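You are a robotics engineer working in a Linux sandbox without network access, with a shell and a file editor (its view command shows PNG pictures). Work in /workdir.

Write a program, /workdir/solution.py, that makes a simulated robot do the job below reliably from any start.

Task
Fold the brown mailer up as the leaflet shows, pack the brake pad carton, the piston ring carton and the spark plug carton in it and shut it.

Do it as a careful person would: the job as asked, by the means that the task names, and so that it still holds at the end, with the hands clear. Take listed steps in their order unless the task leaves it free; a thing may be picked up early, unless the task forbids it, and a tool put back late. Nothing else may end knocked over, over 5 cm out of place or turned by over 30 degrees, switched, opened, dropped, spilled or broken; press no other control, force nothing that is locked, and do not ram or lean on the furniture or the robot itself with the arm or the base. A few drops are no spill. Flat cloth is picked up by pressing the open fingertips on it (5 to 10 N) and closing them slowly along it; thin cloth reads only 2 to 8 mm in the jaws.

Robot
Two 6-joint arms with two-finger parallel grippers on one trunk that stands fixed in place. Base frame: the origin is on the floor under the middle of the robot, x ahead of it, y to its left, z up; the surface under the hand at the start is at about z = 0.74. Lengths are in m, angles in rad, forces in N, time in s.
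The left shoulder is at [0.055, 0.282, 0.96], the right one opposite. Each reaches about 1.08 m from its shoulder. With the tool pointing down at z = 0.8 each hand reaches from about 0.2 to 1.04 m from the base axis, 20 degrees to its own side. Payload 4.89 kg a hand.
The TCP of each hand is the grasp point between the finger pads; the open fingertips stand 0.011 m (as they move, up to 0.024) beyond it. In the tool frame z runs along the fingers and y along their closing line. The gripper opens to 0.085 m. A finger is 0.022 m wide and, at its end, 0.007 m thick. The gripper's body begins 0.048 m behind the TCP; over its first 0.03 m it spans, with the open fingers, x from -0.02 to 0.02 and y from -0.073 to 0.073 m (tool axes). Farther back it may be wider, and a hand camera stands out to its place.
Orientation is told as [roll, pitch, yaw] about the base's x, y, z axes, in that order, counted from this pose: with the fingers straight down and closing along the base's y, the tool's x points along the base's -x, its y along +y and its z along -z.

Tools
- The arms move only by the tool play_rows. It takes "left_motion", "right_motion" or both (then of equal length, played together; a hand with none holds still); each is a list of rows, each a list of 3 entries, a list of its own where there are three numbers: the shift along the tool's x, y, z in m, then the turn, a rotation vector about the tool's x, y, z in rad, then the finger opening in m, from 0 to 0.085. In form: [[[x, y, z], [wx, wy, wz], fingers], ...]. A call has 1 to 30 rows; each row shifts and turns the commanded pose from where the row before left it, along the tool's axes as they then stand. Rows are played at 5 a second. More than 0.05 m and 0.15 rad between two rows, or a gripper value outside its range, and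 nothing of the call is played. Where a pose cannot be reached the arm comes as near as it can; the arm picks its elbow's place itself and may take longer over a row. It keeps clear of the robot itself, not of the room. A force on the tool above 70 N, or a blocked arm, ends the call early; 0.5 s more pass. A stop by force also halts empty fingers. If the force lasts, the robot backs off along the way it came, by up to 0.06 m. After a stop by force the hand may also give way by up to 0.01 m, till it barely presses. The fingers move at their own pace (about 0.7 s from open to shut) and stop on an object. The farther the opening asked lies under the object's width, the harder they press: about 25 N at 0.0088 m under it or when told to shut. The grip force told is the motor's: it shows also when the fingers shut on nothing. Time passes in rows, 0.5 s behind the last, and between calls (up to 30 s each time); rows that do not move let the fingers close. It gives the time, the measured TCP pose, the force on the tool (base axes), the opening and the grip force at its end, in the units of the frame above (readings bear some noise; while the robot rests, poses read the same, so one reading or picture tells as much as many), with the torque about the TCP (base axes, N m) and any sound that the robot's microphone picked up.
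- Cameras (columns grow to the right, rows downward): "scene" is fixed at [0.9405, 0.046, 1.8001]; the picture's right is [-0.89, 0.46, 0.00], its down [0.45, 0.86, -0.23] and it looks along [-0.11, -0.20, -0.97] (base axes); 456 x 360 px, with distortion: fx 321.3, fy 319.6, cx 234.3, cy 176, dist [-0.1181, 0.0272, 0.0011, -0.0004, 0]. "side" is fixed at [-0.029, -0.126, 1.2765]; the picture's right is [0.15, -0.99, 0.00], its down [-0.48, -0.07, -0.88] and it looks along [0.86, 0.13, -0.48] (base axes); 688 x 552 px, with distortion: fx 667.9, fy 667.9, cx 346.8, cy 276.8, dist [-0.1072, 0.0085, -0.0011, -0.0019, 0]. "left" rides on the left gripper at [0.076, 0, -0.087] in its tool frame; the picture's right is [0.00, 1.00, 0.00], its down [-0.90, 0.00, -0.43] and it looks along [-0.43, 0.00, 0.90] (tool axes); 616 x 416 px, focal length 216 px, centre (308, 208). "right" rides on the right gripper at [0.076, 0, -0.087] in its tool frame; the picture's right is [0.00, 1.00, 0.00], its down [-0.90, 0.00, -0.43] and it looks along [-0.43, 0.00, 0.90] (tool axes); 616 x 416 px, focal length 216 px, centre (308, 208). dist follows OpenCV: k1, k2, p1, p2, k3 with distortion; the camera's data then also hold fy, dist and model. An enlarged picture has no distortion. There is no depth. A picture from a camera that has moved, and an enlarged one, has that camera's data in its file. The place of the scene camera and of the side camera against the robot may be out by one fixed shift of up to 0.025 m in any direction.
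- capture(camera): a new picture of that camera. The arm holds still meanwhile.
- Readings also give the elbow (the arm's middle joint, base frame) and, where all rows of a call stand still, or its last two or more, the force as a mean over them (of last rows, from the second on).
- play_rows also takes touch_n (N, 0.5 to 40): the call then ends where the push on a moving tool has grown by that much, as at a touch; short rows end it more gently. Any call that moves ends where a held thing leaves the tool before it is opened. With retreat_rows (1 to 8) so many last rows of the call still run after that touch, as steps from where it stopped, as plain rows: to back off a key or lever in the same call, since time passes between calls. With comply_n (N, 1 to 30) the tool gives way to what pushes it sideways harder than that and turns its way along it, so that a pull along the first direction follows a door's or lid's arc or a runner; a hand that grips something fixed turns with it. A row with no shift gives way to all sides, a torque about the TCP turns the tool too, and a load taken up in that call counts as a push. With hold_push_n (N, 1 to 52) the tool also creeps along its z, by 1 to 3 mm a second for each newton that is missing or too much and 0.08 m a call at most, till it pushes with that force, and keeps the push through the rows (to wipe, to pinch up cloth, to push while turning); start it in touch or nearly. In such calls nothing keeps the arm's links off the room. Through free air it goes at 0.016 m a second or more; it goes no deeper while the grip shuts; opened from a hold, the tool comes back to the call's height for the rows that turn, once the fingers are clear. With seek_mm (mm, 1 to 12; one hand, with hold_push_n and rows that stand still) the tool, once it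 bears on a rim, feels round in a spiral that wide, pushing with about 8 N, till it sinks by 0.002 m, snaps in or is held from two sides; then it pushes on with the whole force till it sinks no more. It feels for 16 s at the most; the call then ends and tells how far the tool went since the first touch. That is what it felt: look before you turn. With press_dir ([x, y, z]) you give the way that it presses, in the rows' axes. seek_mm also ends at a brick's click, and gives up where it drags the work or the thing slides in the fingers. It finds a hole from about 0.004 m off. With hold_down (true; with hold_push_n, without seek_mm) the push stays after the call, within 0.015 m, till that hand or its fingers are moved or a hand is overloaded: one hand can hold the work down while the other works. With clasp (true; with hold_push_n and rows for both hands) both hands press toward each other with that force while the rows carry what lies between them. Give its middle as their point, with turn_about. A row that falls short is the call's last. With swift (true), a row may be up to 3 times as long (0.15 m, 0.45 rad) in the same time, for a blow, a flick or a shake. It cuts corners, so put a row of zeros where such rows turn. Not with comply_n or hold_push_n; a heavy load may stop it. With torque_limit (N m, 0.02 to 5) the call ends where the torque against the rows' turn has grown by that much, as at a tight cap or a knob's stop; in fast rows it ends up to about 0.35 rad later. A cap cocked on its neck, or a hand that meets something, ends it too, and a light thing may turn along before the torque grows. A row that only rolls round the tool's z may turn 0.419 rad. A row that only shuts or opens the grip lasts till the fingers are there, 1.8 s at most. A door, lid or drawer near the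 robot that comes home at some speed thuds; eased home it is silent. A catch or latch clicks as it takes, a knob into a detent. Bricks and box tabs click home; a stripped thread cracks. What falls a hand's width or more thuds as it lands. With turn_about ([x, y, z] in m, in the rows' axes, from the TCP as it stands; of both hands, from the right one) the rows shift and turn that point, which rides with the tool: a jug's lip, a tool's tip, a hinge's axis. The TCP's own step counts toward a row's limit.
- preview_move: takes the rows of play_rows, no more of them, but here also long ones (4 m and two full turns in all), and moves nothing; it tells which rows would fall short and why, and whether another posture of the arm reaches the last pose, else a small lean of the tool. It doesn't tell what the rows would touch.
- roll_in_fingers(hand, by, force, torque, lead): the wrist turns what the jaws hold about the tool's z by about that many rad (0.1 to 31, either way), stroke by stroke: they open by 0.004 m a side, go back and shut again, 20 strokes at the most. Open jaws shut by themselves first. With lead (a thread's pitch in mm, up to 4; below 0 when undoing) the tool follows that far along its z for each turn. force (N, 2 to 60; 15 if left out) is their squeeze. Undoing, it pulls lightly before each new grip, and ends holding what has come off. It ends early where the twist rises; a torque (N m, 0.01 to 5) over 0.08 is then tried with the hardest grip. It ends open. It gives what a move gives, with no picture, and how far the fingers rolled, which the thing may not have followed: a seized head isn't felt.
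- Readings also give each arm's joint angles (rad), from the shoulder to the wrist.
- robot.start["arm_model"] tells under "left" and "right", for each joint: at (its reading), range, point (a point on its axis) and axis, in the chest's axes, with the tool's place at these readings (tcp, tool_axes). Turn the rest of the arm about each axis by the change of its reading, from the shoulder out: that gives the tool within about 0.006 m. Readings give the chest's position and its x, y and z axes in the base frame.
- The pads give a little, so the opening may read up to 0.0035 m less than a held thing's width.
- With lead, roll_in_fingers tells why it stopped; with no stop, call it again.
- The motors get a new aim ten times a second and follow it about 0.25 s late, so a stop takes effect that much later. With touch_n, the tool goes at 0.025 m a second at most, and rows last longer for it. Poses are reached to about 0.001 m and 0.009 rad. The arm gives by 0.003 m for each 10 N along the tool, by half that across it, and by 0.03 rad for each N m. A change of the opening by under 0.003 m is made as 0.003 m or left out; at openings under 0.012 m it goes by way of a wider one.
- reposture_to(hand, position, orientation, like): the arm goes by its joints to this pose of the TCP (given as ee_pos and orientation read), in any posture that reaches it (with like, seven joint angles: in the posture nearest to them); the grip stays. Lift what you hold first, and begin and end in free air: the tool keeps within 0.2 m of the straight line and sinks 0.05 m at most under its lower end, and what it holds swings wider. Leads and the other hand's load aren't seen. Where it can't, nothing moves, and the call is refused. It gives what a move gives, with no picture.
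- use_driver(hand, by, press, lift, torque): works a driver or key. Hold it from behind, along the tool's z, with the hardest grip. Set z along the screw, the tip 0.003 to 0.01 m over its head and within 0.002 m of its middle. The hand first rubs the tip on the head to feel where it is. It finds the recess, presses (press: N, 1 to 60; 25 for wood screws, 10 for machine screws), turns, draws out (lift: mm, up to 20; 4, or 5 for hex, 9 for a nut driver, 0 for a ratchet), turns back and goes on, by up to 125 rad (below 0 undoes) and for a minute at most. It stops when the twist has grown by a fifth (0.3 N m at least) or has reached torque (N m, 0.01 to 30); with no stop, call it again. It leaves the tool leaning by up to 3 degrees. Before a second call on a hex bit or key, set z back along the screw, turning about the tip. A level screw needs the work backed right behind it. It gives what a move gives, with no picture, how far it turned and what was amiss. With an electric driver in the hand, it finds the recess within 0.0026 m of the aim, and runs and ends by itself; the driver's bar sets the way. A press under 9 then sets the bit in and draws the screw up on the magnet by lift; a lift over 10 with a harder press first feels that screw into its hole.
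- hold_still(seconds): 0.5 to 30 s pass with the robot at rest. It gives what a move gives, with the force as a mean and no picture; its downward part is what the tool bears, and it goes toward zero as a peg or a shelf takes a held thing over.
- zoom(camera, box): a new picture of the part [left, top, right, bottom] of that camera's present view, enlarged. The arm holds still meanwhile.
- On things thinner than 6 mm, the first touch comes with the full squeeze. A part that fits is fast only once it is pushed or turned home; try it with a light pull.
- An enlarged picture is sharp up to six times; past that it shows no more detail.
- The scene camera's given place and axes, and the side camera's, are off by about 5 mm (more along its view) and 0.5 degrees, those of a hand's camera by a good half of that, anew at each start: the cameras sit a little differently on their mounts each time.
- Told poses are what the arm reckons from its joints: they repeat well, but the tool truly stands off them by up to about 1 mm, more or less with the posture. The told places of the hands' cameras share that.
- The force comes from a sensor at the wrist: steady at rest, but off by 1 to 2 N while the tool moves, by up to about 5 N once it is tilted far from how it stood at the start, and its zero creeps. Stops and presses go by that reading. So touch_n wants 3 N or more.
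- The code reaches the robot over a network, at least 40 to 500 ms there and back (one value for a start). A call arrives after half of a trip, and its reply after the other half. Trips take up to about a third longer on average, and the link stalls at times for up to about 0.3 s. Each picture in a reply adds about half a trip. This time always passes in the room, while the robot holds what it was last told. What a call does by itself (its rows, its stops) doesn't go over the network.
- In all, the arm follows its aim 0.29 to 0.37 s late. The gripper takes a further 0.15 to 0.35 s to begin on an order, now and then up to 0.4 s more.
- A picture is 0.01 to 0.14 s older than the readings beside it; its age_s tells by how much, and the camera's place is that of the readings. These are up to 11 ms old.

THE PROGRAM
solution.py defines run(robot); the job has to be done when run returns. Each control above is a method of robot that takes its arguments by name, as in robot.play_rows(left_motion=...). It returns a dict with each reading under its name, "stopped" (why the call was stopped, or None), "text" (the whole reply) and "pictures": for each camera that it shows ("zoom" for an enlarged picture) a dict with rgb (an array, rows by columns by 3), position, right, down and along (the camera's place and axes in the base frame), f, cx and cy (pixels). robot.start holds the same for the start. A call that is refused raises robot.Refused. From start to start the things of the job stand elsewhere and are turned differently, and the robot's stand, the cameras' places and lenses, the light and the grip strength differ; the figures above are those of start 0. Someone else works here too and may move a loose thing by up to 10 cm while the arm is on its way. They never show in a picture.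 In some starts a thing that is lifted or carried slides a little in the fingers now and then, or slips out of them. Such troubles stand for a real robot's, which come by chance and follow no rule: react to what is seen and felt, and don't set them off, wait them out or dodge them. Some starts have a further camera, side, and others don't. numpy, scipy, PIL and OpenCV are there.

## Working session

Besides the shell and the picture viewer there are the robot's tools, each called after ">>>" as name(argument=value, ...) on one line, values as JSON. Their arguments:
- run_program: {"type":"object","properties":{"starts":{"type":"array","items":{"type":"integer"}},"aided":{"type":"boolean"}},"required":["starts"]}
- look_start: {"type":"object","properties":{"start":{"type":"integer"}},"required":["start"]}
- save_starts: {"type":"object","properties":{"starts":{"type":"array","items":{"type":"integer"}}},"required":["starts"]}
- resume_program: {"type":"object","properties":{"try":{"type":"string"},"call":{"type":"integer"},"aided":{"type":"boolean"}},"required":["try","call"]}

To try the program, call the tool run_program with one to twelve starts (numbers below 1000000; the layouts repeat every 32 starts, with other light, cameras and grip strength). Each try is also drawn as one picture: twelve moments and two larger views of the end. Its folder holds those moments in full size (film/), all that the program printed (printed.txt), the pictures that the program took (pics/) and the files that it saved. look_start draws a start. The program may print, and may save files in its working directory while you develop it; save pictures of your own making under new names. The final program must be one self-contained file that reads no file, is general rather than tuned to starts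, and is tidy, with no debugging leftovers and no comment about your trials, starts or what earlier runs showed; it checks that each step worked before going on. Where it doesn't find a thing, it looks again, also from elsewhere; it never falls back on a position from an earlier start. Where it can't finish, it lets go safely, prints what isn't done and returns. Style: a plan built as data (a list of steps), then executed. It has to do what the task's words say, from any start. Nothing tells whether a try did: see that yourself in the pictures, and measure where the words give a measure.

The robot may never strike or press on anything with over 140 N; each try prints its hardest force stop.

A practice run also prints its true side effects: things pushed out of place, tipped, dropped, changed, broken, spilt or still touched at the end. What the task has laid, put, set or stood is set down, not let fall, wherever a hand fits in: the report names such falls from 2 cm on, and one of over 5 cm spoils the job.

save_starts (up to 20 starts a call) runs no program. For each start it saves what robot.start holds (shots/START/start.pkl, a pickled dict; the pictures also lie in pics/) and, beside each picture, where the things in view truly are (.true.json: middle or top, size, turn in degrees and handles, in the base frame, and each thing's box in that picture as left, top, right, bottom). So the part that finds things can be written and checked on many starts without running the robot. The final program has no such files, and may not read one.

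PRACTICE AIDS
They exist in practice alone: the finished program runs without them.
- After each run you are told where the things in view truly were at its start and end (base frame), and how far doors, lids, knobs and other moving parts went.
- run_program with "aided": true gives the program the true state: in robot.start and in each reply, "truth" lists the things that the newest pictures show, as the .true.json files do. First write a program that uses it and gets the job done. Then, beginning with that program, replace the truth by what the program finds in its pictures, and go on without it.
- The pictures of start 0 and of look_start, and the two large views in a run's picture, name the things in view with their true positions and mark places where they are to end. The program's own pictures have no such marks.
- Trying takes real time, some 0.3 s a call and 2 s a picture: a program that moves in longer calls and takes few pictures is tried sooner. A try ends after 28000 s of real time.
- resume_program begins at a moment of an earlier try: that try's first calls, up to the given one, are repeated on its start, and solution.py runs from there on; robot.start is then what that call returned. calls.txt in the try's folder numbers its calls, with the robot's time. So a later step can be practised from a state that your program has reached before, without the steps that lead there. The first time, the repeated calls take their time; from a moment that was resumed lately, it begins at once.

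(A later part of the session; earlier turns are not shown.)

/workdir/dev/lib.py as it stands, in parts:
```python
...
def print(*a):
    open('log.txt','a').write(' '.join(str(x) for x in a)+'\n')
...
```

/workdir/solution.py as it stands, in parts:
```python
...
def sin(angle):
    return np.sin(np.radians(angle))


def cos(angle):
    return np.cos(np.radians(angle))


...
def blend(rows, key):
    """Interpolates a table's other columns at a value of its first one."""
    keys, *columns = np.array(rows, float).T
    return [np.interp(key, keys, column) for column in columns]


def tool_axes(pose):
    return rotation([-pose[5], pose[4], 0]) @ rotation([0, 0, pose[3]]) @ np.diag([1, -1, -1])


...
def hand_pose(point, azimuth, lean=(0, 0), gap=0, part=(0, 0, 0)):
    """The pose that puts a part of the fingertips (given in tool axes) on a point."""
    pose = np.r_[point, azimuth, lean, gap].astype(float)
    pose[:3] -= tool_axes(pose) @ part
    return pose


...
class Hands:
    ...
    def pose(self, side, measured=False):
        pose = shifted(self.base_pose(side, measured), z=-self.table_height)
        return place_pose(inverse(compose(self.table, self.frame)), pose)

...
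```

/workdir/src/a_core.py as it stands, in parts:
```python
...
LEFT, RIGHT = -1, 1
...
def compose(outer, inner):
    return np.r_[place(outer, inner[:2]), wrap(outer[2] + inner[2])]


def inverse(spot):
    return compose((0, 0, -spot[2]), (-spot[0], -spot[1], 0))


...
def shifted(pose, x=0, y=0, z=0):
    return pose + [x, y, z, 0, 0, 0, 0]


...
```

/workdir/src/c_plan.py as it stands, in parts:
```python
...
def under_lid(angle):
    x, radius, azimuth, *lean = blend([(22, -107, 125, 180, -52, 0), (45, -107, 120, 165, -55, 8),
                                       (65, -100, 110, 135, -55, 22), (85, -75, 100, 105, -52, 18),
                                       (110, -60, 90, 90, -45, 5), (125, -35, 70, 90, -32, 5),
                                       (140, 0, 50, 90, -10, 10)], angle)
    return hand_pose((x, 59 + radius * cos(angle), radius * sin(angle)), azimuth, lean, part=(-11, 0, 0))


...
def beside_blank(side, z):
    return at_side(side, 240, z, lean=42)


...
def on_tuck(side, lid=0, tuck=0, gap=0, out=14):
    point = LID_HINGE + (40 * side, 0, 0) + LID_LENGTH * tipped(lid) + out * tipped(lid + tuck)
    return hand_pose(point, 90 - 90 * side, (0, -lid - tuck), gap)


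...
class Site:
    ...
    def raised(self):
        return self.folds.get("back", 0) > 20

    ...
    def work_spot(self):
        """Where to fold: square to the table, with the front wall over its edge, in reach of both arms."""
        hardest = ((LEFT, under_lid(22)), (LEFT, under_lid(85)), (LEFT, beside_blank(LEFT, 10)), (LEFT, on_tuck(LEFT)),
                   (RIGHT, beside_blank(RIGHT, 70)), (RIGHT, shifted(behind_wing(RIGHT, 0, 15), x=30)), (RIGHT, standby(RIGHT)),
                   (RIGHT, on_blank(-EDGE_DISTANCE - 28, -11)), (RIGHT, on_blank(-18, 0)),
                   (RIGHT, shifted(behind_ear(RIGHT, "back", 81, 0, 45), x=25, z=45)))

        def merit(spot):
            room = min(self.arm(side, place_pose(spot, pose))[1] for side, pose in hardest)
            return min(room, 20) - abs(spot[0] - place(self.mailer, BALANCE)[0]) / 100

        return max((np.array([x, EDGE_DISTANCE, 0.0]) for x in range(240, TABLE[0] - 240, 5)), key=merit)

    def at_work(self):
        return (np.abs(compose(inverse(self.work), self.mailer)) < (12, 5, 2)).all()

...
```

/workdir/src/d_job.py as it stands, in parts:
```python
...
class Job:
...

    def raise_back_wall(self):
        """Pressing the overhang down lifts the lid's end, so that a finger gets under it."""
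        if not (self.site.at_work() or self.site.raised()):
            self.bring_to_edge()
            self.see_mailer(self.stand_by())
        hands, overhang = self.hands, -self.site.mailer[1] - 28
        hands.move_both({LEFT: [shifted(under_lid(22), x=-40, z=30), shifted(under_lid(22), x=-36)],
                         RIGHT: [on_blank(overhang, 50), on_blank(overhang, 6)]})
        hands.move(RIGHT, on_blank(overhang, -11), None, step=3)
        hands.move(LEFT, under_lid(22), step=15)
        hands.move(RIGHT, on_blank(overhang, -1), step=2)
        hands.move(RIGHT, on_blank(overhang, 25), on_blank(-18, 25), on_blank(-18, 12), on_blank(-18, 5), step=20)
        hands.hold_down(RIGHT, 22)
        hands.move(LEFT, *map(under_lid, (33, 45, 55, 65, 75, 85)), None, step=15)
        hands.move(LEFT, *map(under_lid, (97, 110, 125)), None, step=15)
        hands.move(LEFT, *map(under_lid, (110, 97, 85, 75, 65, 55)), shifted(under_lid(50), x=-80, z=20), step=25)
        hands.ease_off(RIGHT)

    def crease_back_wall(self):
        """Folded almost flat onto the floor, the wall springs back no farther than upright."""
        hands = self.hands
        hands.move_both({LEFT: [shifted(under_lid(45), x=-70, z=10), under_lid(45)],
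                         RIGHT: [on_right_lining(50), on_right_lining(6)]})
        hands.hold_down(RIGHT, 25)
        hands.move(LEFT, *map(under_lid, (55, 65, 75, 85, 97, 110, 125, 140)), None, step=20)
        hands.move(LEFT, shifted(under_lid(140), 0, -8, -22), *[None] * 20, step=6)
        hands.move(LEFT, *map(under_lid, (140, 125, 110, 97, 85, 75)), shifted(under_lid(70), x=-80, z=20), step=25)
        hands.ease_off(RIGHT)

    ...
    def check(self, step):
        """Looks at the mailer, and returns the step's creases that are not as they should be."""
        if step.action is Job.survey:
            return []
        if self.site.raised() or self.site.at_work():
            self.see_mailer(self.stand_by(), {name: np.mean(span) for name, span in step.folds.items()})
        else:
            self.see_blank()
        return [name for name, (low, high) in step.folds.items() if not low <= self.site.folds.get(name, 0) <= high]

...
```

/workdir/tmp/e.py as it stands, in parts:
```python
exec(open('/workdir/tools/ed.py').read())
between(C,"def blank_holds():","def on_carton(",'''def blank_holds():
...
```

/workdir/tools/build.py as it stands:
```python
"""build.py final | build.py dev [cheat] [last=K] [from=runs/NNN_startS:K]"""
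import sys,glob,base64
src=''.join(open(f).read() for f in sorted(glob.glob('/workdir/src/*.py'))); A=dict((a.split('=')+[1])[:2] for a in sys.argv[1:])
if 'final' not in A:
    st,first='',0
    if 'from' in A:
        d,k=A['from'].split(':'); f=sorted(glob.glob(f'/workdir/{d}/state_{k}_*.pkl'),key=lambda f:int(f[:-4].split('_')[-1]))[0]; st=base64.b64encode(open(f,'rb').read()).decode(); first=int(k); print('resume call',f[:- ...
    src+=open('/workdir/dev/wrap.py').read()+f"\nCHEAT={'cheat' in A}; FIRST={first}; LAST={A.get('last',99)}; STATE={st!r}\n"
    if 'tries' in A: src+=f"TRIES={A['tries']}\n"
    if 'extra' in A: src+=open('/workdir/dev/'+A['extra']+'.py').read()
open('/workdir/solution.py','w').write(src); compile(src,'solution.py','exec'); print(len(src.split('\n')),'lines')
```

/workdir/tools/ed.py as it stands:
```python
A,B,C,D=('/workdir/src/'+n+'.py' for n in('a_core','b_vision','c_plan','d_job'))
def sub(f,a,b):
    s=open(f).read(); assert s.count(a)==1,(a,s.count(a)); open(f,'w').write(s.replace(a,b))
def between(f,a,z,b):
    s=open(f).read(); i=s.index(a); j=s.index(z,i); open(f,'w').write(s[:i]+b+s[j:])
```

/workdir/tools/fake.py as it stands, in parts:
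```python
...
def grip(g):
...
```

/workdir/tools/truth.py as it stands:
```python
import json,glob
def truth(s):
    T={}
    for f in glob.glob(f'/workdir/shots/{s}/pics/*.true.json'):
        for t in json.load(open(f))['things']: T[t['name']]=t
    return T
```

```bash
cd /workdir && for d in runs/062_start{33,39,40,41,43,45,47} runs/058_start{3,14,16}; do echo "--- $d"; awk '/^== *1 /{p=1;next} /^== *3 /{p=0} p' $d/log.txt | grep -E "raise_back|crease_back|hold_down" | sed -e 's/ g[0-9.]*//g' -e 's/_back_wall//' | cut -c1-150 | head -15; done | head -130
```

```text
--- runs/062_start33
#36 raise L -149,175,38.4 F-1,-0,2 R -0,-94,12.2 F-0,-1,1 | 
#37 raise R -0,-95,-3.8 F-0,-1,3 | F=-3 @-1,-12,0z35 tilt26
#38 raise L -113,175,39.1 F-1,-1,0 | 
#39 raise R 0,-95,5.4 F-0,-1,0 | @-1,-8,1z22 tilt15
#40 raise R -0,-11,16.8 F0,0,7 ERR-0,1,2 | F=2 B=11 Lid=6 LW=12 @2,-8,-1z7 tilt5
#41 hold_down R -0,-10,11.9 F1,2,23 ERR-0,2,-3 | B=16 Lid=9 LW=20 @2,-8,-1
#42 raise L -76,77,95.3 F-1,2,4 | B=79 LW=8
#43 raise L -35,29,57.7 F-1,2,4 | B=121 Lid=4
#44 raise L -191,137,101.9 F0,-0,2 | B=57 Lid=1
#49 crease L -113,146,75.7 F-0,-0,2 R 170,-1,9.2 F-0,-0,0 | 
#50 hold_down R 170,0,5.3 F-5,-4,24/10N ERR-0,0,-4 | 
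#51 crease L -1,32,33.0 F-3,3,8 ERR-1,1,3 | B=138 LBE=-3 RBE=-3
#52 crease L -0,23,18.7 F-5,1,21 ERR-0,-0,10 | B=157 LBE=-58 RBE=-58
#53 crease L -176,103,112.7 F1,-0,3 | LBE=-30 RBE=-30
--- runs/062_start39
#89 raise L -150,175,37.9 F1,-1,0 R 1,-97,11.7 F-1,1,1 | 
#90 raise R 1,-97,-4.5 F-0,1,3 | F=-3 @-0,-7,0z33 tilt23
#91 raise L -113,174,38.1 F1,-2,-0 | 
#92 raise R 1,-97,4.6 F-1,1,1 | @-0,-3,0z22 tilt14
#93 raise R 0,-11,16.5 F1,3,9 | F=4 B=10 Lid=6 LW=12 @1,-3,-1z7 tilt5
#94 hold_down R 0,-11,11.8 F-0,5,21 ERR0,1,-3 | F=1 B=15 Lid=8 LW=23 @1,-3,-1
#95 raise L -76,77,95.0 F-0,1,1 | B=82 LW=10
#96 raise L -35,29,57.1 F-1,-0,2 | B=125 Lid=4
#97 raise L -191,137,101.4 F1,-2,0 | B=59 Lid=1
#106 raise L -150,174,38.4 F1,-2,0 R 0,-92,13.8 F-1,1,0 | 
#107 raise R 0,-93,-2.7 F-1,-0,3 | F=-2 @-0,-5,0z29 tilt21
#108 raise L -114,175,38.5 F0,-2,0 | 
#109 raise R 0,-93,7.8 F-0,1,3 | @-1,1,0 tilt1
#110 raise R -0,-12,15.4 F-1,1,2 | 
#111 hold_down R 0,-12,11.6 F-1,2,23 ERR0,0,-3 | F=-0 @-1,1,0
--- runs/062_start40
#97 raise L -150,174,37.6 F0,1,0 R 0,-96,12.1 F1,-1,-0 | 
#98 raise R 1,-97,-3.7 F1,-0,2 | F=-3 @-0,-8,-0z31 tilt22
#99 raise L -114,175,37.3 F-0,1,-0 | 
#100 raise R 1,-96,5.3 F1,-0,-1 | @-0,-5,-0z22 tilt14
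#101 raise R 1,-12,17.0 F3,1,6 ERR1,1,3 | F=3 B=10 Lid=5 LW=11 @2,-5,-1z8 tilt6
#102 hold_down R 1,-12,11.4 F3,1,22 ERR1,0,-3 | B=15 Lid=8 LW=22 @2,-5,-1
#103 raise L -76,77,94.9 F-0,3,0 | B=81 LW=10
#104 raise L -35,30,57.3 F-1,3,2 | B=123 Lid=4
#105 raise L -191,137,100.6 F0,1,-1 | B=58 Lid=1
#110 crease L -113,145,76.1 F-0,1,-1 R 170,-1,9.0 F-0,0,0 | 
#111 hold_down R 169,0,5.0 F-6,-2,26/11N ERR-0,1,-5 | 
#112 crease L -1,31,33.7 F-4,4,8 ERR-1,-0,3 | B=139 LBE=-4 RBE=-4
#113 crease L 0,21,16.8 F-4,-0,19 ERR-0,-2,8 | B=161 LBE=-68 RBE=-68
#114 crease L -176,102,113.4 F1,1,-1 | LBE=-33 RBE=-33
--- runs/062_start41
#74 raise L -150,174,37.6 F-4,-3,-1 R 1,-97,13.1 F0,0,2 | 
#75 raise R 1,-98,-3.3 F0,0,4 | F=-3 @-0,-7,-0z29 tilt21
#76 raise L -114,174,37.7 F-3,-3,-1 | 
#77 raise R 1,-97,5.7 F0,0,1 | @1,-5,-0z21 tilt13
#78 raise R 0,-12,17.2 F2,3,10 ERR0,-0,3 | F=3 B=10 Lid=5 LW=11 @2,-4,-1z8 tilt6
#79 hold_down R 0,-12,11.7 F0,4,18 ERR0,0,-3 | B=15 Lid=8 LW=22 @3,-3,-1
#80 raise L -76,78,94.4 F-5,-0,-1 | B=82 LW=10
#81 raise L -35,30,57.0 F-4,1,1 | B=124 Lid=4
#82 raise L -191,138,100.8 F-4,-3,-2 | B=59 Lid=1
#87 crease L -113,146,75.8 F-4,-2,-2 R 170,0,9.2 F0,1,1 | 
#88 hold_down R 170,1,5.3 F-5,-2,25/10N ERR0,1,-4 | 
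#89 crease L -1,34,33.3 F-4,3,5 ERR-1,2,3 | B=138 LBE=-3 RBE=-3
#90 crease L -0,25,18.2 F-4,-1,19 ERR-0,2,10 | B=158 LBE=-60 RBE=-60
#91 crease L -178,103,113.3 F-5,-2,-2 | LBE=-31 RBE=-31
--- runs/062_start43
#95 raise L -149,175,37.8 F-0,0,-3 R 0,-96,12.0 F-1,0,0 | 
#96 raise R -0,-96,-3.7 F-1,0,3 | F=-3 @-1,-7,0z31 tilt22
#97 raise L -114,175,38.1 F-1,-0,-3 | 
#98 raise R -0,-96,5.8 F-1,0,0 | @-1,-3,0z22 tilt14
#99 raise R 0,-12,16.8 F-1,2,8 | F=3 B=10 Lid=5 LW=11 @1,-3,-1z8 tilt6
#100 hold_down R 0,-11,11.0 F-1,4,19 ERR0,1,-3 | B=15 Lid=8 LW=24 @1,-3,-1
#101 raise L -76,78,95.2 F-1,2,-2 | B=82 LW=10
#102 raise L -36,31,57.6 F-1,3,-0 | B=124 Lid=4
#103 raise L -191,137,101.5 F1,-0,-3 | B=58 Lid=1
#108 crease L -113,145,76.3 F0,-1,-3 R 169,0,9.4 F-0,-0,1 | 
#109 hold_down R 170,1,4.6 F-6,-2,25/10N ERR-0,1,-5 | 
#110 crease L -1,31,35.6 F-4,1,7 ERR-1,-1,5 | B=138 LBE=-4 RBE=-4
#111 crease L 1,23,20.0 F-3,-0,18 ERR0,-0,12 | B=157 LBE=-57 RBE=-57
#112 crease L -177,103,112.8 F1,-0,-2 | LBE=-28 RBE=-28
--- runs/062_start45
#220 raise L -150,175,39.1 F-1,0,0 R -0,-96,13.1 F1,0,-2 | 
#221 raise R 0,-95,-3.4 F1,1,1 | F=-3 @-0,-8,-0z34 tilt24
#222 raise L -113,175,38.5 F-1,0,-1 | 
#223 raise R 0,-95,5.5 F1,0,-2 | @0,-5,-0z22 tilt14
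#224 raise R 0,-10,17.2 F3,3,3 ERR0,2,3 | F=3 B=10 Lid=5 LW=11 @2,-5,-1z8 tilt6
#225 hold_down R 0,-10,11.6 F2,4,22 ERR0,2,-3 | B=15 Lid=8 LW=22 @2,-5,-1
#226 raise L -76,78,96.2 F-2,1,1 | B=82 LW=11
#227 raise L -36,30,57.8 F-1,1,2 | B=124 Lid=4
#228 raise L -190,138,101.8 F-0,-0,0 | B=60 Lid=1
#233 crease L -114,146,75.2 F-1,0,0 R 169,0,8.8 F-0,1,0 | 
#234 hold_down R 170,1,5.1 F-5,-2,25/10N ERR-0,1,-5 | 
#235 crease L -2,33,34.0 F-3,3,9 ERR-2,1,4 | B=139 LBE=-4 RBE=-4
#236 crease L -1,23,16.7 F-4,0,18 ERR-1,-0,8 | B=161 LBE=-71 RBE=-71
#237 crease L -177,103,112.8 F0,-0,0 | LBE=-34 RBE=-34
--- runs/062_start47
#73 raise L -150,174,38.6 F-0,-2,1 R -0,-95,12.3 F2,0,1 | 
#74 raise R -0,-95,-2.9 F1,0,3 | F=-3 @0,-6,0z30 tilt22
#75 raise L -113,174,38.3 F-1,-2,1 | 
#76 raise R 0,-95,5.8 F2,-0,0 | @0,-4,0z22 tilt13
#77 raise R 1,-11,17.0 F4,1,10 ERR1,1,3 | F=4 B=10 Lid=5 LW=12 @2,-2,-1z8 tilt6
#78 hold_down R 0,-11,11.8 F4,4,19 ERR0,1,-3 | F=1 B=15 Lid=8 LW=25 @1,-1,-1
#79 raise L -76,77,95.7 F-1,2,3 | B=83 LW=12
#80 raise L -36,28,58.3 F-2,1,2 ERR-1,-1,2 | B=126 Lid=4
#81 raise L -191,136,101.2 F-0,-1,1 | B=60 Lid=1
#86 crease L -113,145,76.6 F-1,-1,1 R 169,-0,9.7 F1,-1,-1 | 
#87 hold_down R 169,1,5.4 F-5,-3,25/11N ERR-1,1,-5 | 
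#88 crease L -1,32,34.5 F-4,4,8 ERR-1,1,4 | B=138 LBE=-4 RBE=-4
#89 crease L 0,22,17.8 F-3,-0,19 ERR-0,-1,9 | B=160 LBE=-66 RBE=-66
#90 crease L -176,103,113.4 F-0,-1,2 | LBE=-33 RBE=-33
--- runs/058_start3
#121 raise L -149,175,38.1 F3,-2,5 R -0,-96,13.5 F-2,0,-0 | 
#122 raise R -1,-97,-2.6 F-1,0,3 | F=-3 @0,-7,0z29 tilt20
#123 raise L -113,175,38.0 F3,-2,4 | 
#124 raise R -1,-97,6.4 F-2,0,-0 | @1,-5,0z22 tilt13
#125 raise R -1,-12,17.6 F-2,2,7 ERR-1,-0,3 | F=3 B=10 Lid=5 LW=11 @2,-5,-1z9 tilt6
#126 hold_down R -1,-12,11.5 F-3,3,21 ERR-0,-0,-3 | B=15 Lid=8 LW=22 @2,-5,-1
#127 raise L -76,78,94.8 F3,0,6 | B=82 LW=10
#128 raise L -35,30,56.7 F2,0,5 | B=125 Lid=4
#129 raise L -191,137,101.6 F4,-2,4 | B=59 Lid=1
#134 crease L -113,144,75.5 F3,-2,5 R 170,-0,8.0 F1,0,-0 | 
#135 hold_down R 170,1,5.2 F-5,-2,24/9N ERR-0,1,-5 | 
#136 crease L -1,31,34.5 F-4,2,11 ERR-2,-0,4 | B=139 LBE=-5 RBE=-5
#137 crease L -1,21,16.4 F-3,-3,19 ERR-1,-2,8 | B=162 LBE=-73 RBE=-73
#138 crease L -177,102,112.9 F4,-2,5 | LBE=-35 RBE=-35
--- runs/058_start14
#61 raise L -149,175,38.4 F1,-1,0 R 0,-95,12.3 F-0,1,0 | 
#62 raise R -0,-95,-3.3 F-0,1,3 | F=-3 @2,-8,0z31 tilt22
#63 raise L -114,175,38.2 F1,-1,-1 | 
#64 raise R -0,-95,5.8 F-0,1,0 | @2,-5,0z21 tilt14
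#65 raise R 0,-11,17.9 F-0,3,8 ERR0,2,3 | F=2 B=10 Lid=5 LW=11 @3,-4,-1z9 tilt6
#66 hold_down R 0,-10,11.7 F-0,4,20 ERR0,2,-3 | B=15 Lid=8 LW=22 @3,-4,-1
#67 raise L -76,78,96.0 F1,0,1 | B=81 LW=10
#68 raise L -35,29,58.5 F1,0,1 | B=123 Lid=4
```

```bash
cd /workdir && python3 tools/build.py final && cat > tmp/ul.py <<'EOF'
import sys; sys.path[:0]=['/workdir','/workdir/tools']
from solution import *
import fake as F
wing=np.array([(87, 114), (100, 118), (112, 130), (122, 146), (131, 163), (131, 205.5), (87, 221)])
def ul(T,angle):
    x, radius, azimuth, *lean = blend(T, angle)
    return hand_pose((x, 59 + radius * cos(angle), radius * sin(angle)), azimuth, lean, part=(-11, 0, 0))
def ev(pose,a):
    R=tool_axes(pose); P=pose[:3]+(F.grip(0)-[0,0,24.3])@R.T
    ang=np.degrees(np.arctan2(P[:,2],P[:,1]-59)); r=np.hypot(P[:,2],P[:,1]-59)
    m=(P[:,0]>-87)&(r<167); B=max(ang[m].max(initial=0),a)
    s=(P[:,1]-59)*cos(B)+P[:,2]*sin(B)+59; n=-(P[:,1]-59)*sin(B)+P[:,2]*cos(B); d=-P[:,0]-87
    w=np.interp(s,wing[:,1],wing[:,0],left=87,right=87)-87
    m=(np.hypot(d,n)<w+4)&(np.hypot(d,n)>12)
    # ear
    e=(s<112)&(s>62)&(P[:,0]>-150)&(P[:,0]<-95)
    nrm=np.array([0,-sin(B),cos(B)])
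    return f"a{a} B{B:.0f} wing {np.degrees(np.arctan2(n[m],d[m])).max(initial=-90):.0f} ear n{n[e].max(initial=-99):.0f} shaft {np.degrees(np.arcsin(-R[:,2]@nrm)):.0f} closing {np.degrees(np.arcsin(R[:,1]@nrm)):.0f} low {P[:,2].min():.0f} x {pose[0]:.0f}"
OLD=[(22, -107, 125, 180, -52, 0), (45, -107, 120, 165, -55, 8),(65, -100, 110, 135, -55, 22), (85, -75, 100, 105, -52, 18),(110, -60, 90, 90, -45, 5), (125, -35, 70, 90, -32, 5),(140, 0, 50, 90, -10, 10)]
NEW=[(22, -100, 125, 180, -52, 0), (45, -90, 120, 150, -55, 8),(65, -80, 110, 130, -55, 22), (85, -72, 100, 105, -52, 18),(110, -60, 90, 90, -45, 5), (125, -35, 70, 90, -32, 5),(140, 0, 50, 90, -10, 10)]
if __name__=='__main__':
  for T in OLD,NEW:
    for a in (22,28,33,39,45,50,55,65,75,85): print(ev(ul(T,a),a))
    print()
EOF
python3 tmp/ul.py
```

```text
1567 lines
a22 B22 wing 24 ear n-99 shaft 35 closing -22 low 28 x -114
a28 B28 wing 22 ear n-99 shaft 31 closing -27 low 37 x -114
a33 B33 wing 21 ear n-99 shaft 28 closing -30 low 43 x -113
a39 B39 wing 19 ear n-99 shaft 23 closing -34 low 50 x -113
a45 B45 wing 16 ear n-99 shaft 18 closing -38 low 56 x -113
a50 B50 wing 14 ear n-99 shaft 13 closing -38 low 60 x -111
a55 B55 wing 13 ear n-99 shaft 8 closing -38 low 63 x -108
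a65 B65 wing 13 ear n-99 shaft -4 closing -34 low 65 x -103
a75 B75 wing 10 ear n-99 shaft -8 closing -26 low 83 x -89
a85 B86 wing 3 ear n-99 shaft -13 closing -19 low 85 x -75

a22 B22 wing 29 ear n-99 shaft 35 closing -22 low 28 x -107
a28 B28 wing 36 ear n-99 shaft 31 closing -23 low 36 x -104
a33 B33 wing 35 ear n-99 shaft 28 closing -24 low 43 x -101
a39 B39 wing 36 ear n-99 shaft 23 closing -25 low 51 x -98
a45 B45 wing 34 ear n-99 shaft 18 closing -24 low 59 x -95
a50 B50 wing 31 ear n-99 shaft 13 closing -26 low 63 x -92
a55 B55 wing 28 ear n-99 shaft 8 closing -28 low 66 x -89
a65 B67 wing 16 ear n-99 shaft -5 closing -31 low 68 x -83
a75 B76 wing 11 ear n-99 shaft -9 closing -25 low 84 x -78
a85 B86 wing 4 ear n-99 shaft -13 closing -19 low 85 x -72
```

```bash
cd /workdir && cat > tmp/ul2.py <<'EOF'
import sys; sys.path[:0]=['/workdir/tmp']
from ul import *
for a,xs,r,lean in ((22,(-107,-100),125,(-52,0)),(33,(-100,-90),122,(-54,4)),(45,(-92,-82),120,(-55,8)),(45,(-92,-82),120,(-57,16)),(65,(-78,),110,(-55,22))):
  for x in xs:
    for az in (180,165,150,135,120,105,90):
        if az>215-a*1.2 or az<150-a*1.1: continue
        T=[(a,x,r,az,*lean)]; print(x,az,ev(ul(T,a),a))
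EOF
python3 tmp/ul2.py
```

```text
-107 180 a22 B22 wing 24 ear n-99 shaft 35 closing -22 low 28 x -114
-107 165 a22 B22 wing 22 ear n-99 shaft 35 closing -10 low 28 x -114
-107 150 a22 B22 wing 23 ear n-99 shaft 35 closing 2 low 29 x -113
-107 135 a22 B22 wing 25 ear n-99 shaft 35 closing 15 low 31 x -112
-100 180 a22 B22 wing 29 ear n-99 shaft 35 closing -22 low 28 x -107
-100 165 a22 B22 wing 36 ear n-99 shaft 35 closing -10 low 28 x -107
-100 150 a22 B22 wing 32 ear n-99 shaft 35 closing 2 low 29 x -106
-100 135 a22 B22 wing 30 ear n-99 shaft 35 closing 15 low 31 x -105
-100 165 a33 B33 wing 31 ear n-99 shaft 27 closing -24 low 42 x -106
-100 150 a33 B33 wing 22 ear n-99 shaft 27 closing -11 low 46 x -105
-100 135 a33 B33 wing 35 ear n-99 shaft 27 closing 3 low 50 x -104
-100 120 a33 B33 wing 37 ear n-99 shaft 27 closing 16 low 52 x -103
-90 165 a33 B33 wing 42 ear n-99 shaft 27 closing -24 low 42 x -96
-90 150 a33 B33 wing 40 ear n-99 shaft 27 closing -11 low 46 x -95
-90 135 a33 B33 wing 44 ear n-99 shaft 27 closing 3 low 50 x -94
-90 120 a33 B34 wing 44 ear n-99 shaft 27 closing 15 low 52 x -93
-92 150 a45 B45 wing 32 ear n-99 shaft 18 closing -24 low 59 x -97
-92 135 a45 B45 wing 31 ear n-99 shaft 18 closing -10 low 67 x -96
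-92 120 a45 B45 wing 35 ear n-99 shaft 18 closing 4 low 69 x -95
-92 105 a45 B45 wing 38 ear n-99 shaft 18 closing 18 low 73 x -93
-82 150 a45 B46 wing 37 ear n-99 shaft 18 closing -26 low 59 x -87
-82 135 a45 B46 wing 39 ear n-99 shaft 18 closing -11 low 67 x -86
-82 120 a45 B46 wing 41 ear n-99 shaft 18 closing 3 low 69 x -85
-82 105 a45 B47 wing 42 ear n-99 shaft 17 closing 17 low 73 x -83
-92 150 a45 B45 wing 27 ear n-99 shaft 11 closing -29 low 48 x -97
-92 135 a45 B45 wing 24 ear n-99 shaft 11 closing -14 low 54 x -95
-92 120 a45 B45 wing 27 ear n-99 shaft 11 closing 0 low 66 x -94
-92 105 a45 B45 wing 30 ear n-99 shaft 11 closing 15 low 69 x -92
-82 150 a45 B47 wing 29 ear n-99 shaft 11 closing -30 low 48 x -87
-82 135 a45 B46 wing 28 ear n-99 shaft 11 closing -15 low 54 x -85
-82 120 a45 B46 wing 34 ear n-99 shaft 11 closing -0 low 66 x -84
-82 105 a45 B46 wing 34 ear n-99 shaft 11 closing 14 low 69 x -82
-78 135 a65 B67 wing 19 ear n-99 shaft -5 closing -36 low 65 x -81
-78 120 a65 B66 wing 12 ear n-99 shaft -5 closing -20 low 75 x -80
-78 105 a65 B65 wing 12 ear n-99 shaft -4 closing -5 low 84 x -78
-78 90 a65 B66 wing 21 ear n-99 shaft -5 closing 10 low 83 x -76
```

```bash
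cd /workdir && python3 - <<'EOF'
exec(open('tools/ed.py').read())
between(C,"    x, radius, azimuth, *lean = blend([(22, -107","    return hand_pose((x, 59 + radius",'''    x, radius, azimuth, *lean = blend([(22, -104, 125, 165, -52, 0), (33, -98, 122, 150, -55, 8),
                                       (45, -84, 120, 135, -57, 16), (65, -76, 110, 118, -55, 22),
                                       (85, -72, 100, 105, -52, 18), (110, -60, 90, 90, -45, 5),
                                       (125, -35, 70, 90, -32, 5), (140, 0, 50, 90, -10, 10)], angle)
''')
sub(C,"hardest = ((LEFT, under_lid(22)), (LEFT, under_lid(85)), (LEFT, beside_blank(LEFT, 10)), (LEFT, on_tuck(LEFT)),",
 "hardest = (*((LEFT, under_lid(angle)) for angle in (22, 45, 85)), (LEFT, beside_blank(LEFT, 10)), (LEFT, on_tuck(LEFT)),")
sub(C,'''    def at_work(self):
        return (np.abs(compose(inverse(self.work), self.mailer)) < (12, 5, 2)).all()''','''    def at_work(self, slack=1):
        return (np.abs(compose(inverse(self.work), self.mailer)) / (12, 5, 2) < slack).all()''')
sub(D,"if not (self.site.at_work() or self.site.raised()):","if not (self.site.raised() or self.site.at_work(1.5)):")
sub(D,"if self.site.raised() or self.site.at_work():","if self.site.raised() or self.site.at_work(3):")
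sub(D,"[shifted(under_lid(22), x=-40, z=30), shifted(under_lid(22), x=-36)]","[shifted(under_lid(22), x=-44, z=30), shifted(under_lid(22), x=-40)]")
sub(D,"shifted(under_lid(45), x=-70, z=10)","shifted(under_lid(45), x=-85, z=10)")
sub(D,"shifted(under_lid(50), x=-80, z=20)","shifted(under_lid(50), x=-95, z=20)")
sub(D,"shifted(under_lid(70), x=-80, z=20)","shifted(under_lid(70), x=-95, z=20)")
EOF
python3 tools/build.py dev; cat tools/dryall.sh; cat tools/dry.py; cp tmp/all.txt tmp/all_old.txt
```

```text
1669 lines
#!/bin/bash
cd /workdir; (python3 tools/dry.py $(seq 0 15) > tmp/a.txt 2>&1 & python3 tools/dry.py $(seq 16 31) > tmp/b.txt 2>&1; wait); cat tmp/a.txt tmp/b.txt | tr -s ' ' | sed 's/\. / /g; s/, /,/g' > tmp/all.txt
"""dry run of src/*.py on true layouts. usage: dry.py START...   env ALL=1, STEPS=n"""
import sys,os,pickle,time,glob,types
sys.path[:0]=['/workdir/tools']
import fake as F
from scipy.spatial import cKDTree
exec(compile(''.join(open(f).read() for f in sorted(glob.glob('/workdir/src/*.py'))),'sol','exec'))
np.set_printoptions(precision=0,suppress=True,linewidth=200)
L=pickle.load(open('/workdir/tools/layouts.pkl','rb')); LOW=[]
def surface(slabs):
    P=[]
    for s in slabs:
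        r=np.linspace(s[1],np.roll(s[1],1,0),25).reshape(-1,3); P.append(np.linspace(r,s[1].mean(0),8).reshape(-1,3))
    return np.vstack(P)
class Dry:
    class Refused(Exception): pass
    def __init__(s,st):
        s.start=pickle.load(open(f'/workdir/shots/{st}/start.pkl','rb')); s.t=s.n=0
        s.P={h:[np.array(s.start[h+'_ee_pos'])*1000,Rotation.from_euler('xyz',s.start[h+'_orientation']).as_matrix()@F.R0,85] for h in('left','right')}
    def play_rows(s,left_motion=None,right_motion=None,**kw):
        M={h:m for h,m in(('left',left_motion),('right',right_motion)) if m}; s.n+=1; W=dict(reach=999,q7=999,hands=999,fixed=999,mailer=999,carton=999); stop=None
        site=s.job.site; H=s.job.hands; T=lambda p:place(inverse(H.table),p[:,:3])-(0,0,740)
        f=sys._getframe(1); names=[]
        while f:
            if f.f_code.co_name not in('move','move_both','hold_down','ease_off','<module>','perform','run','attempt','main'): names.append(f.f_code.co_name+':'+str(f.f_lineno))
            f=f.f_back
        mt=cKDTree(place(site.mailer,surface(mailer_shape(site.folds)))); ct=cKDTree(np.vstack([place(sp,surface(carton_shape(c))) for c,sp in site.cartons.items()]))
        for i in range(len(next(iter(M.values())))):
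            s.t+=.2; C={}; G={}
            for side,h in HANDS.items():
                p,R,g=s.P[h]
                if h in M:
                    d,w,g=M[h][i]; assert np.linalg.norm(d)<=.05 and np.linalg.norm(w)<=.15 and 0<=g<=.085,(d,w,g)
                    p=p+R@np.array(d)*1000; R=R@Rotation.from_rotvec(w).as_matrix(); g=g*1000+H.squeeze[side]
                    z=(p+R[:,2]*F.tipoff(g))[2]-11*abs(R[2,0])
                    if 'touch_n' in kw and z<740: stop='touch'; p=p+(0,0,740-z)
                    s.P[h]=[p,R,g]
                m,q7,c=F.ik(h,p,R); C[h]=F.capp(c); G[h]=p+F.grip(g)[::3]@R.T
                if h in M:
                    g_=T(G[h])
                    for k,v in dict(reach=m,q7=175-abs(q7),fixed=min(site.clearance(g_).min(),(site.clearance(T(C[h]))-C[h][:,3]).min()),mailer=mt.query(g_,distance_upper_bound=40)[0].min(),carton=ct.query(g_,distance_upper_bound=40)[0].min()).items(): W[k]=min(W[k],v)
                    if s.index in range(2,9): LOW.append(place(inverse(site.mailer),g_[g_[:,2]<34]))
            d=cKDTree(G['left']).query(G['right'],distance_upper_bound=60)[0].min()
            for a,b in(('left','right'),('right','left')): d=min(d,(cKDTree(G[a]).query(C[b][:,:3])[0]-C[b][:,3]).min())
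            d=min(d,(cdist(C['left'][:,:3],C['right'][:,:3])-C['left'][:,None,3]-C['right'][None,:,3]).min()); W['hands']=min(W['hands'],d)
            if stop: break
        s.t+=.8; fn=names[0].split(':')[0]
        bad=W['reach']<15 or W['q7']<5 or W['hands']<20 or W['fixed']<14 or W['carton']<6 and fn not in('pick_up','set_down','pack','park','push','carry_in') and s.index<10 or W['mailer']<2.5 and fn in('stand_by','views_from')
        if bad or os.environ.get('ALL'): print(f'  #{s.n} t{s.t:.0f}','<'.join(names[:2]),*[f'{k} {v:.0f}' for k,v in W.items() if v<40])
        r=dict(s.start); r.update(text='click',stopped=stop,time=s.t)
        for h,(p,R,g) in s.P.items(): r[h+'_ee_pos']=list(p/1000); r[h+'_orientation']=list(Rotation.from_matrix(R@F.R0).as_euler('xyz')); r[h+'_finger_gap']=max(g,2)/1000
        return r
def main(st,layout=None):
    l=layout or L[st]; rob=Dry(st); job=rob.job=Job(rob); site=job.site
    job.hands.table=l['table']; site.leaflet=l['leaflet']; site.mailer=l['spots']['brown mailer']; site.cartons={c:l['spots'][c.name] for c in CARTONS}
    true=dict(site.cartons); job.views=lambda *a:[]; job.see_mailer=lambda v,b=():site.folds.update(b)
    def sc(*a): true.update(site.cartons); site.cartons.update(true); return []
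    job.see_cartons=sc; ps=job.push
    job.push=lambda side,c,st,x:(ps(side,c,st,x),site.cartons.update({c:compose(site.mailer,(x,3,-90))}))
    site.work=site.work_spot(); out=[]; t=time.time(); print(st,place((0,0,45),l['table'][:2]),site.mailer,'work',site.work[0])
    sl,pk,gr=job.slide,job.park,site.grasp
    job.slide=lambda h,sp:(out.append('S:'+''.join({64:'b',-64:'f',233:'t',122:'W'}[round(v[0][1])]+'*'*(v[2]>0) for v in h.values())+f'{sp[-1]}'),sl(h,sp))
    job.park=lambda c,r:(pk(c,r),out.append('P'+c.colour[0]))
    def g2(*a):
        g=gr(*a); t=f'{g.carton.colour}:{g.lean},{g.tilt},+{g.opening-g.carton.width}'
        if t not in out and (g.lean>8 or g.tilt or g.opening-g.carton.width<20): out.append(t)
        return g
    site.grasp=g2; rob.index=0
    job.views_from(LOOKOUTS[0]); job.views_of_blank()
    try:
        for rob.index,step in list(enumerate(PLAN))[1:int(os.environ.get('STEPS',99))]:
            e=job.perform(step)
            if e: raise e
    except Trouble as e: print('  TROUBLE',e)
    print('   ',*out,'| calls',rob.n,'time',round(rob.t),'cpu',round(time.time()-t))
if __name__=='__main__':
    for a in sys.argv[1:]: main(int(a))
    if LOW: pickle.dump(np.vstack(LOW),open('/workdir/tmp/low.pkl','wb'))
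```

```bash
cd /workdir && STEPS=4 tools/dryall.sh; grep -v "stand_by.*check.*mailer 2" tmp/all.txt | cut -c1-170
```

```text
0 [150 300.] [360 109 -19.] work 325.0
 Pr Pb S:fb[325 73 0.] | calls 49 time 121 cpu 3
1 [200 250.] [412 99 12.] work 350.0
 Pr Pb S:bf[350 73 0.] | calls 49 time 122 cpu 3
2 [150 300.] [431 214 103.] work 325.0
 Pr Pb S:tW[364 159 52.] S:bf[325 73 0.] | calls 58 time 149 cpu 4
3 [200 300.] [466 134 21.] work 275.0
 Pr Pb S:bf[275 73 0.] | calls 50 time 128 cpu 3
4 [150 200.] [431 115 -2.] work 430.0
 Py S:bf[430 73 0.] | calls 39 time 104 cpu 2
5 [150 300.] [372 240 25.] work 325.0
 Pr Py S:bf[325 73 0.] | calls 49 time 126 cpu 3
6 [200 250.] [ 407 169 -145.] work 350.0
 Pr Pb S:ft*[340 192 -93.] S:ft*[350 73 0.] | calls 58 time 154 cpu 6
7 [250 250.] [302 186 -27.] work 300.0
 Pr Pb Py S:bf[300 73 0.] | calls 59 time 144 cpu 4
8 [200 300.] [378 213 -7.] work 275.0
 Pr Pb S:bf[275 73 0.] | calls 49 time 125 cpu 3
9 [150 300.] [456 189 22.] work 325.0
 Pr Pb Py S:bf[325 73 0.] | calls 59 time 148 cpu 4
10 [150 200.] [479 172 7.] work 450.0
 Pb S:bf[450 73 0.] | calls 39 time 107 cpu 3
11 [150 200.] [433 151 -19.] work 450.0
 Pb Py S:bf[450 73 0.] | calls 49 time 123 cpu 3
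12 [150 300.] [369 171 -6.] work 325.0
 Pr Pb S:bf[325 73 0.] | calls 49 time 126 cpu 3
13 [150 300.] [428 211 0.] work 310.0
 Pr Pb S:bf[310 73 0.] | calls 49 time 128 cpu 3
14 [150 300.] [460 141 20.] work 325.0
 Pr Pb S:bf[325 73 0.] | calls 49 time 127 cpu 3
15 [150 300.] [431 198 16.] work 325.0
 Pr Pb S:bf[325 73 0.] | calls 49 time 125 cpu 3
16 [150 300.] [414 127 12.] work 340.0
 Pr Pb S:bf[340 73 0.] | calls 49 time 126 cpu 3
17 [150 300.] [383 189 -15.] work 325.0
 Pr Pb S:bf[325 73 0.] | calls 49 time 123 cpu 3
18 [150 300.] [345 203 -18.] work 325.0
 Pr Pb Py S:bf[325 73 0.] | calls 59 time 145 cpu 4
19 [150 200.] [384 166 -15.] work 395.0
 Pr S:bf[395 73 0.] | calls 39 time 107 cpu 2
20 [200 250.] [376 156 -62.] work 350.0
 Pr Pb S:fb[350 73 0.] | calls 50 time 129 cpu 3
21 [250 250.] [ 305 191 -126.] work 300.0
 Pr Pb S:ft[250 195 -96.] S:ft*[300 73 0.] | calls 58 time 150 cpu 6
22 [150 200.] [435 175 18.] work 420.0
 Pb S:bf[420 73 0.] | calls 39 time 107 cpu 2
23 [200 300.] [525 131 35.] work 275.0
 Pr Pb S:bf*[275 73 0.] | calls 50 time 134 cpu 3
24 [150 250.] [483 268 128.] work 400.0
 #25 t57 slide:1180<<lambda>:61 fixed 9 mailer 3
 #26 t59 slide:1185<<lambda>:61 fixed 9 mailer 2
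 Pr S:tW[400 159 52.] S:bf[400 73 0.] | calls 49 time 134 cpu 4
25 [250 250.] [382 149 -36.] work 300.0
 Pr Pb S:fb[300 73 0.] | calls 49 time 125 cpu 3
26 [250 200.] [405 126 2.] work 350.0
 Pr Pb Py S:bf[350 73 0.] | calls 59 time 141 cpu 4
27 [250 250.] [ 273 276 -116.] work 300.0
 Pr S:ft*[261 216 -81.] S:fb[300 73 0.] | calls 48 time 141 cpu 4
28 [150 300.] [424 236 129.] work 325.0
 Pr Pb S:tW[378 138 47.] S:bf[325 73 0.] | calls 57 time 150 cpu 5
29 [200 250.] [422 164 -15.] work 350.0
 Pr Pb S:bf[350 73 0.] | calls 49 time 126 cpu 3
30 [150 350.] [461 128 -7.] work 285.0
 Pr Pb S:bf[285 73 0.] | calls 49 time 127 cpu 3
31 [150 200.] [421 181 -1.] work 420.0
 Pr Pb S:bf[420 73 0.] | calls 49 time 123 cpu 3
```

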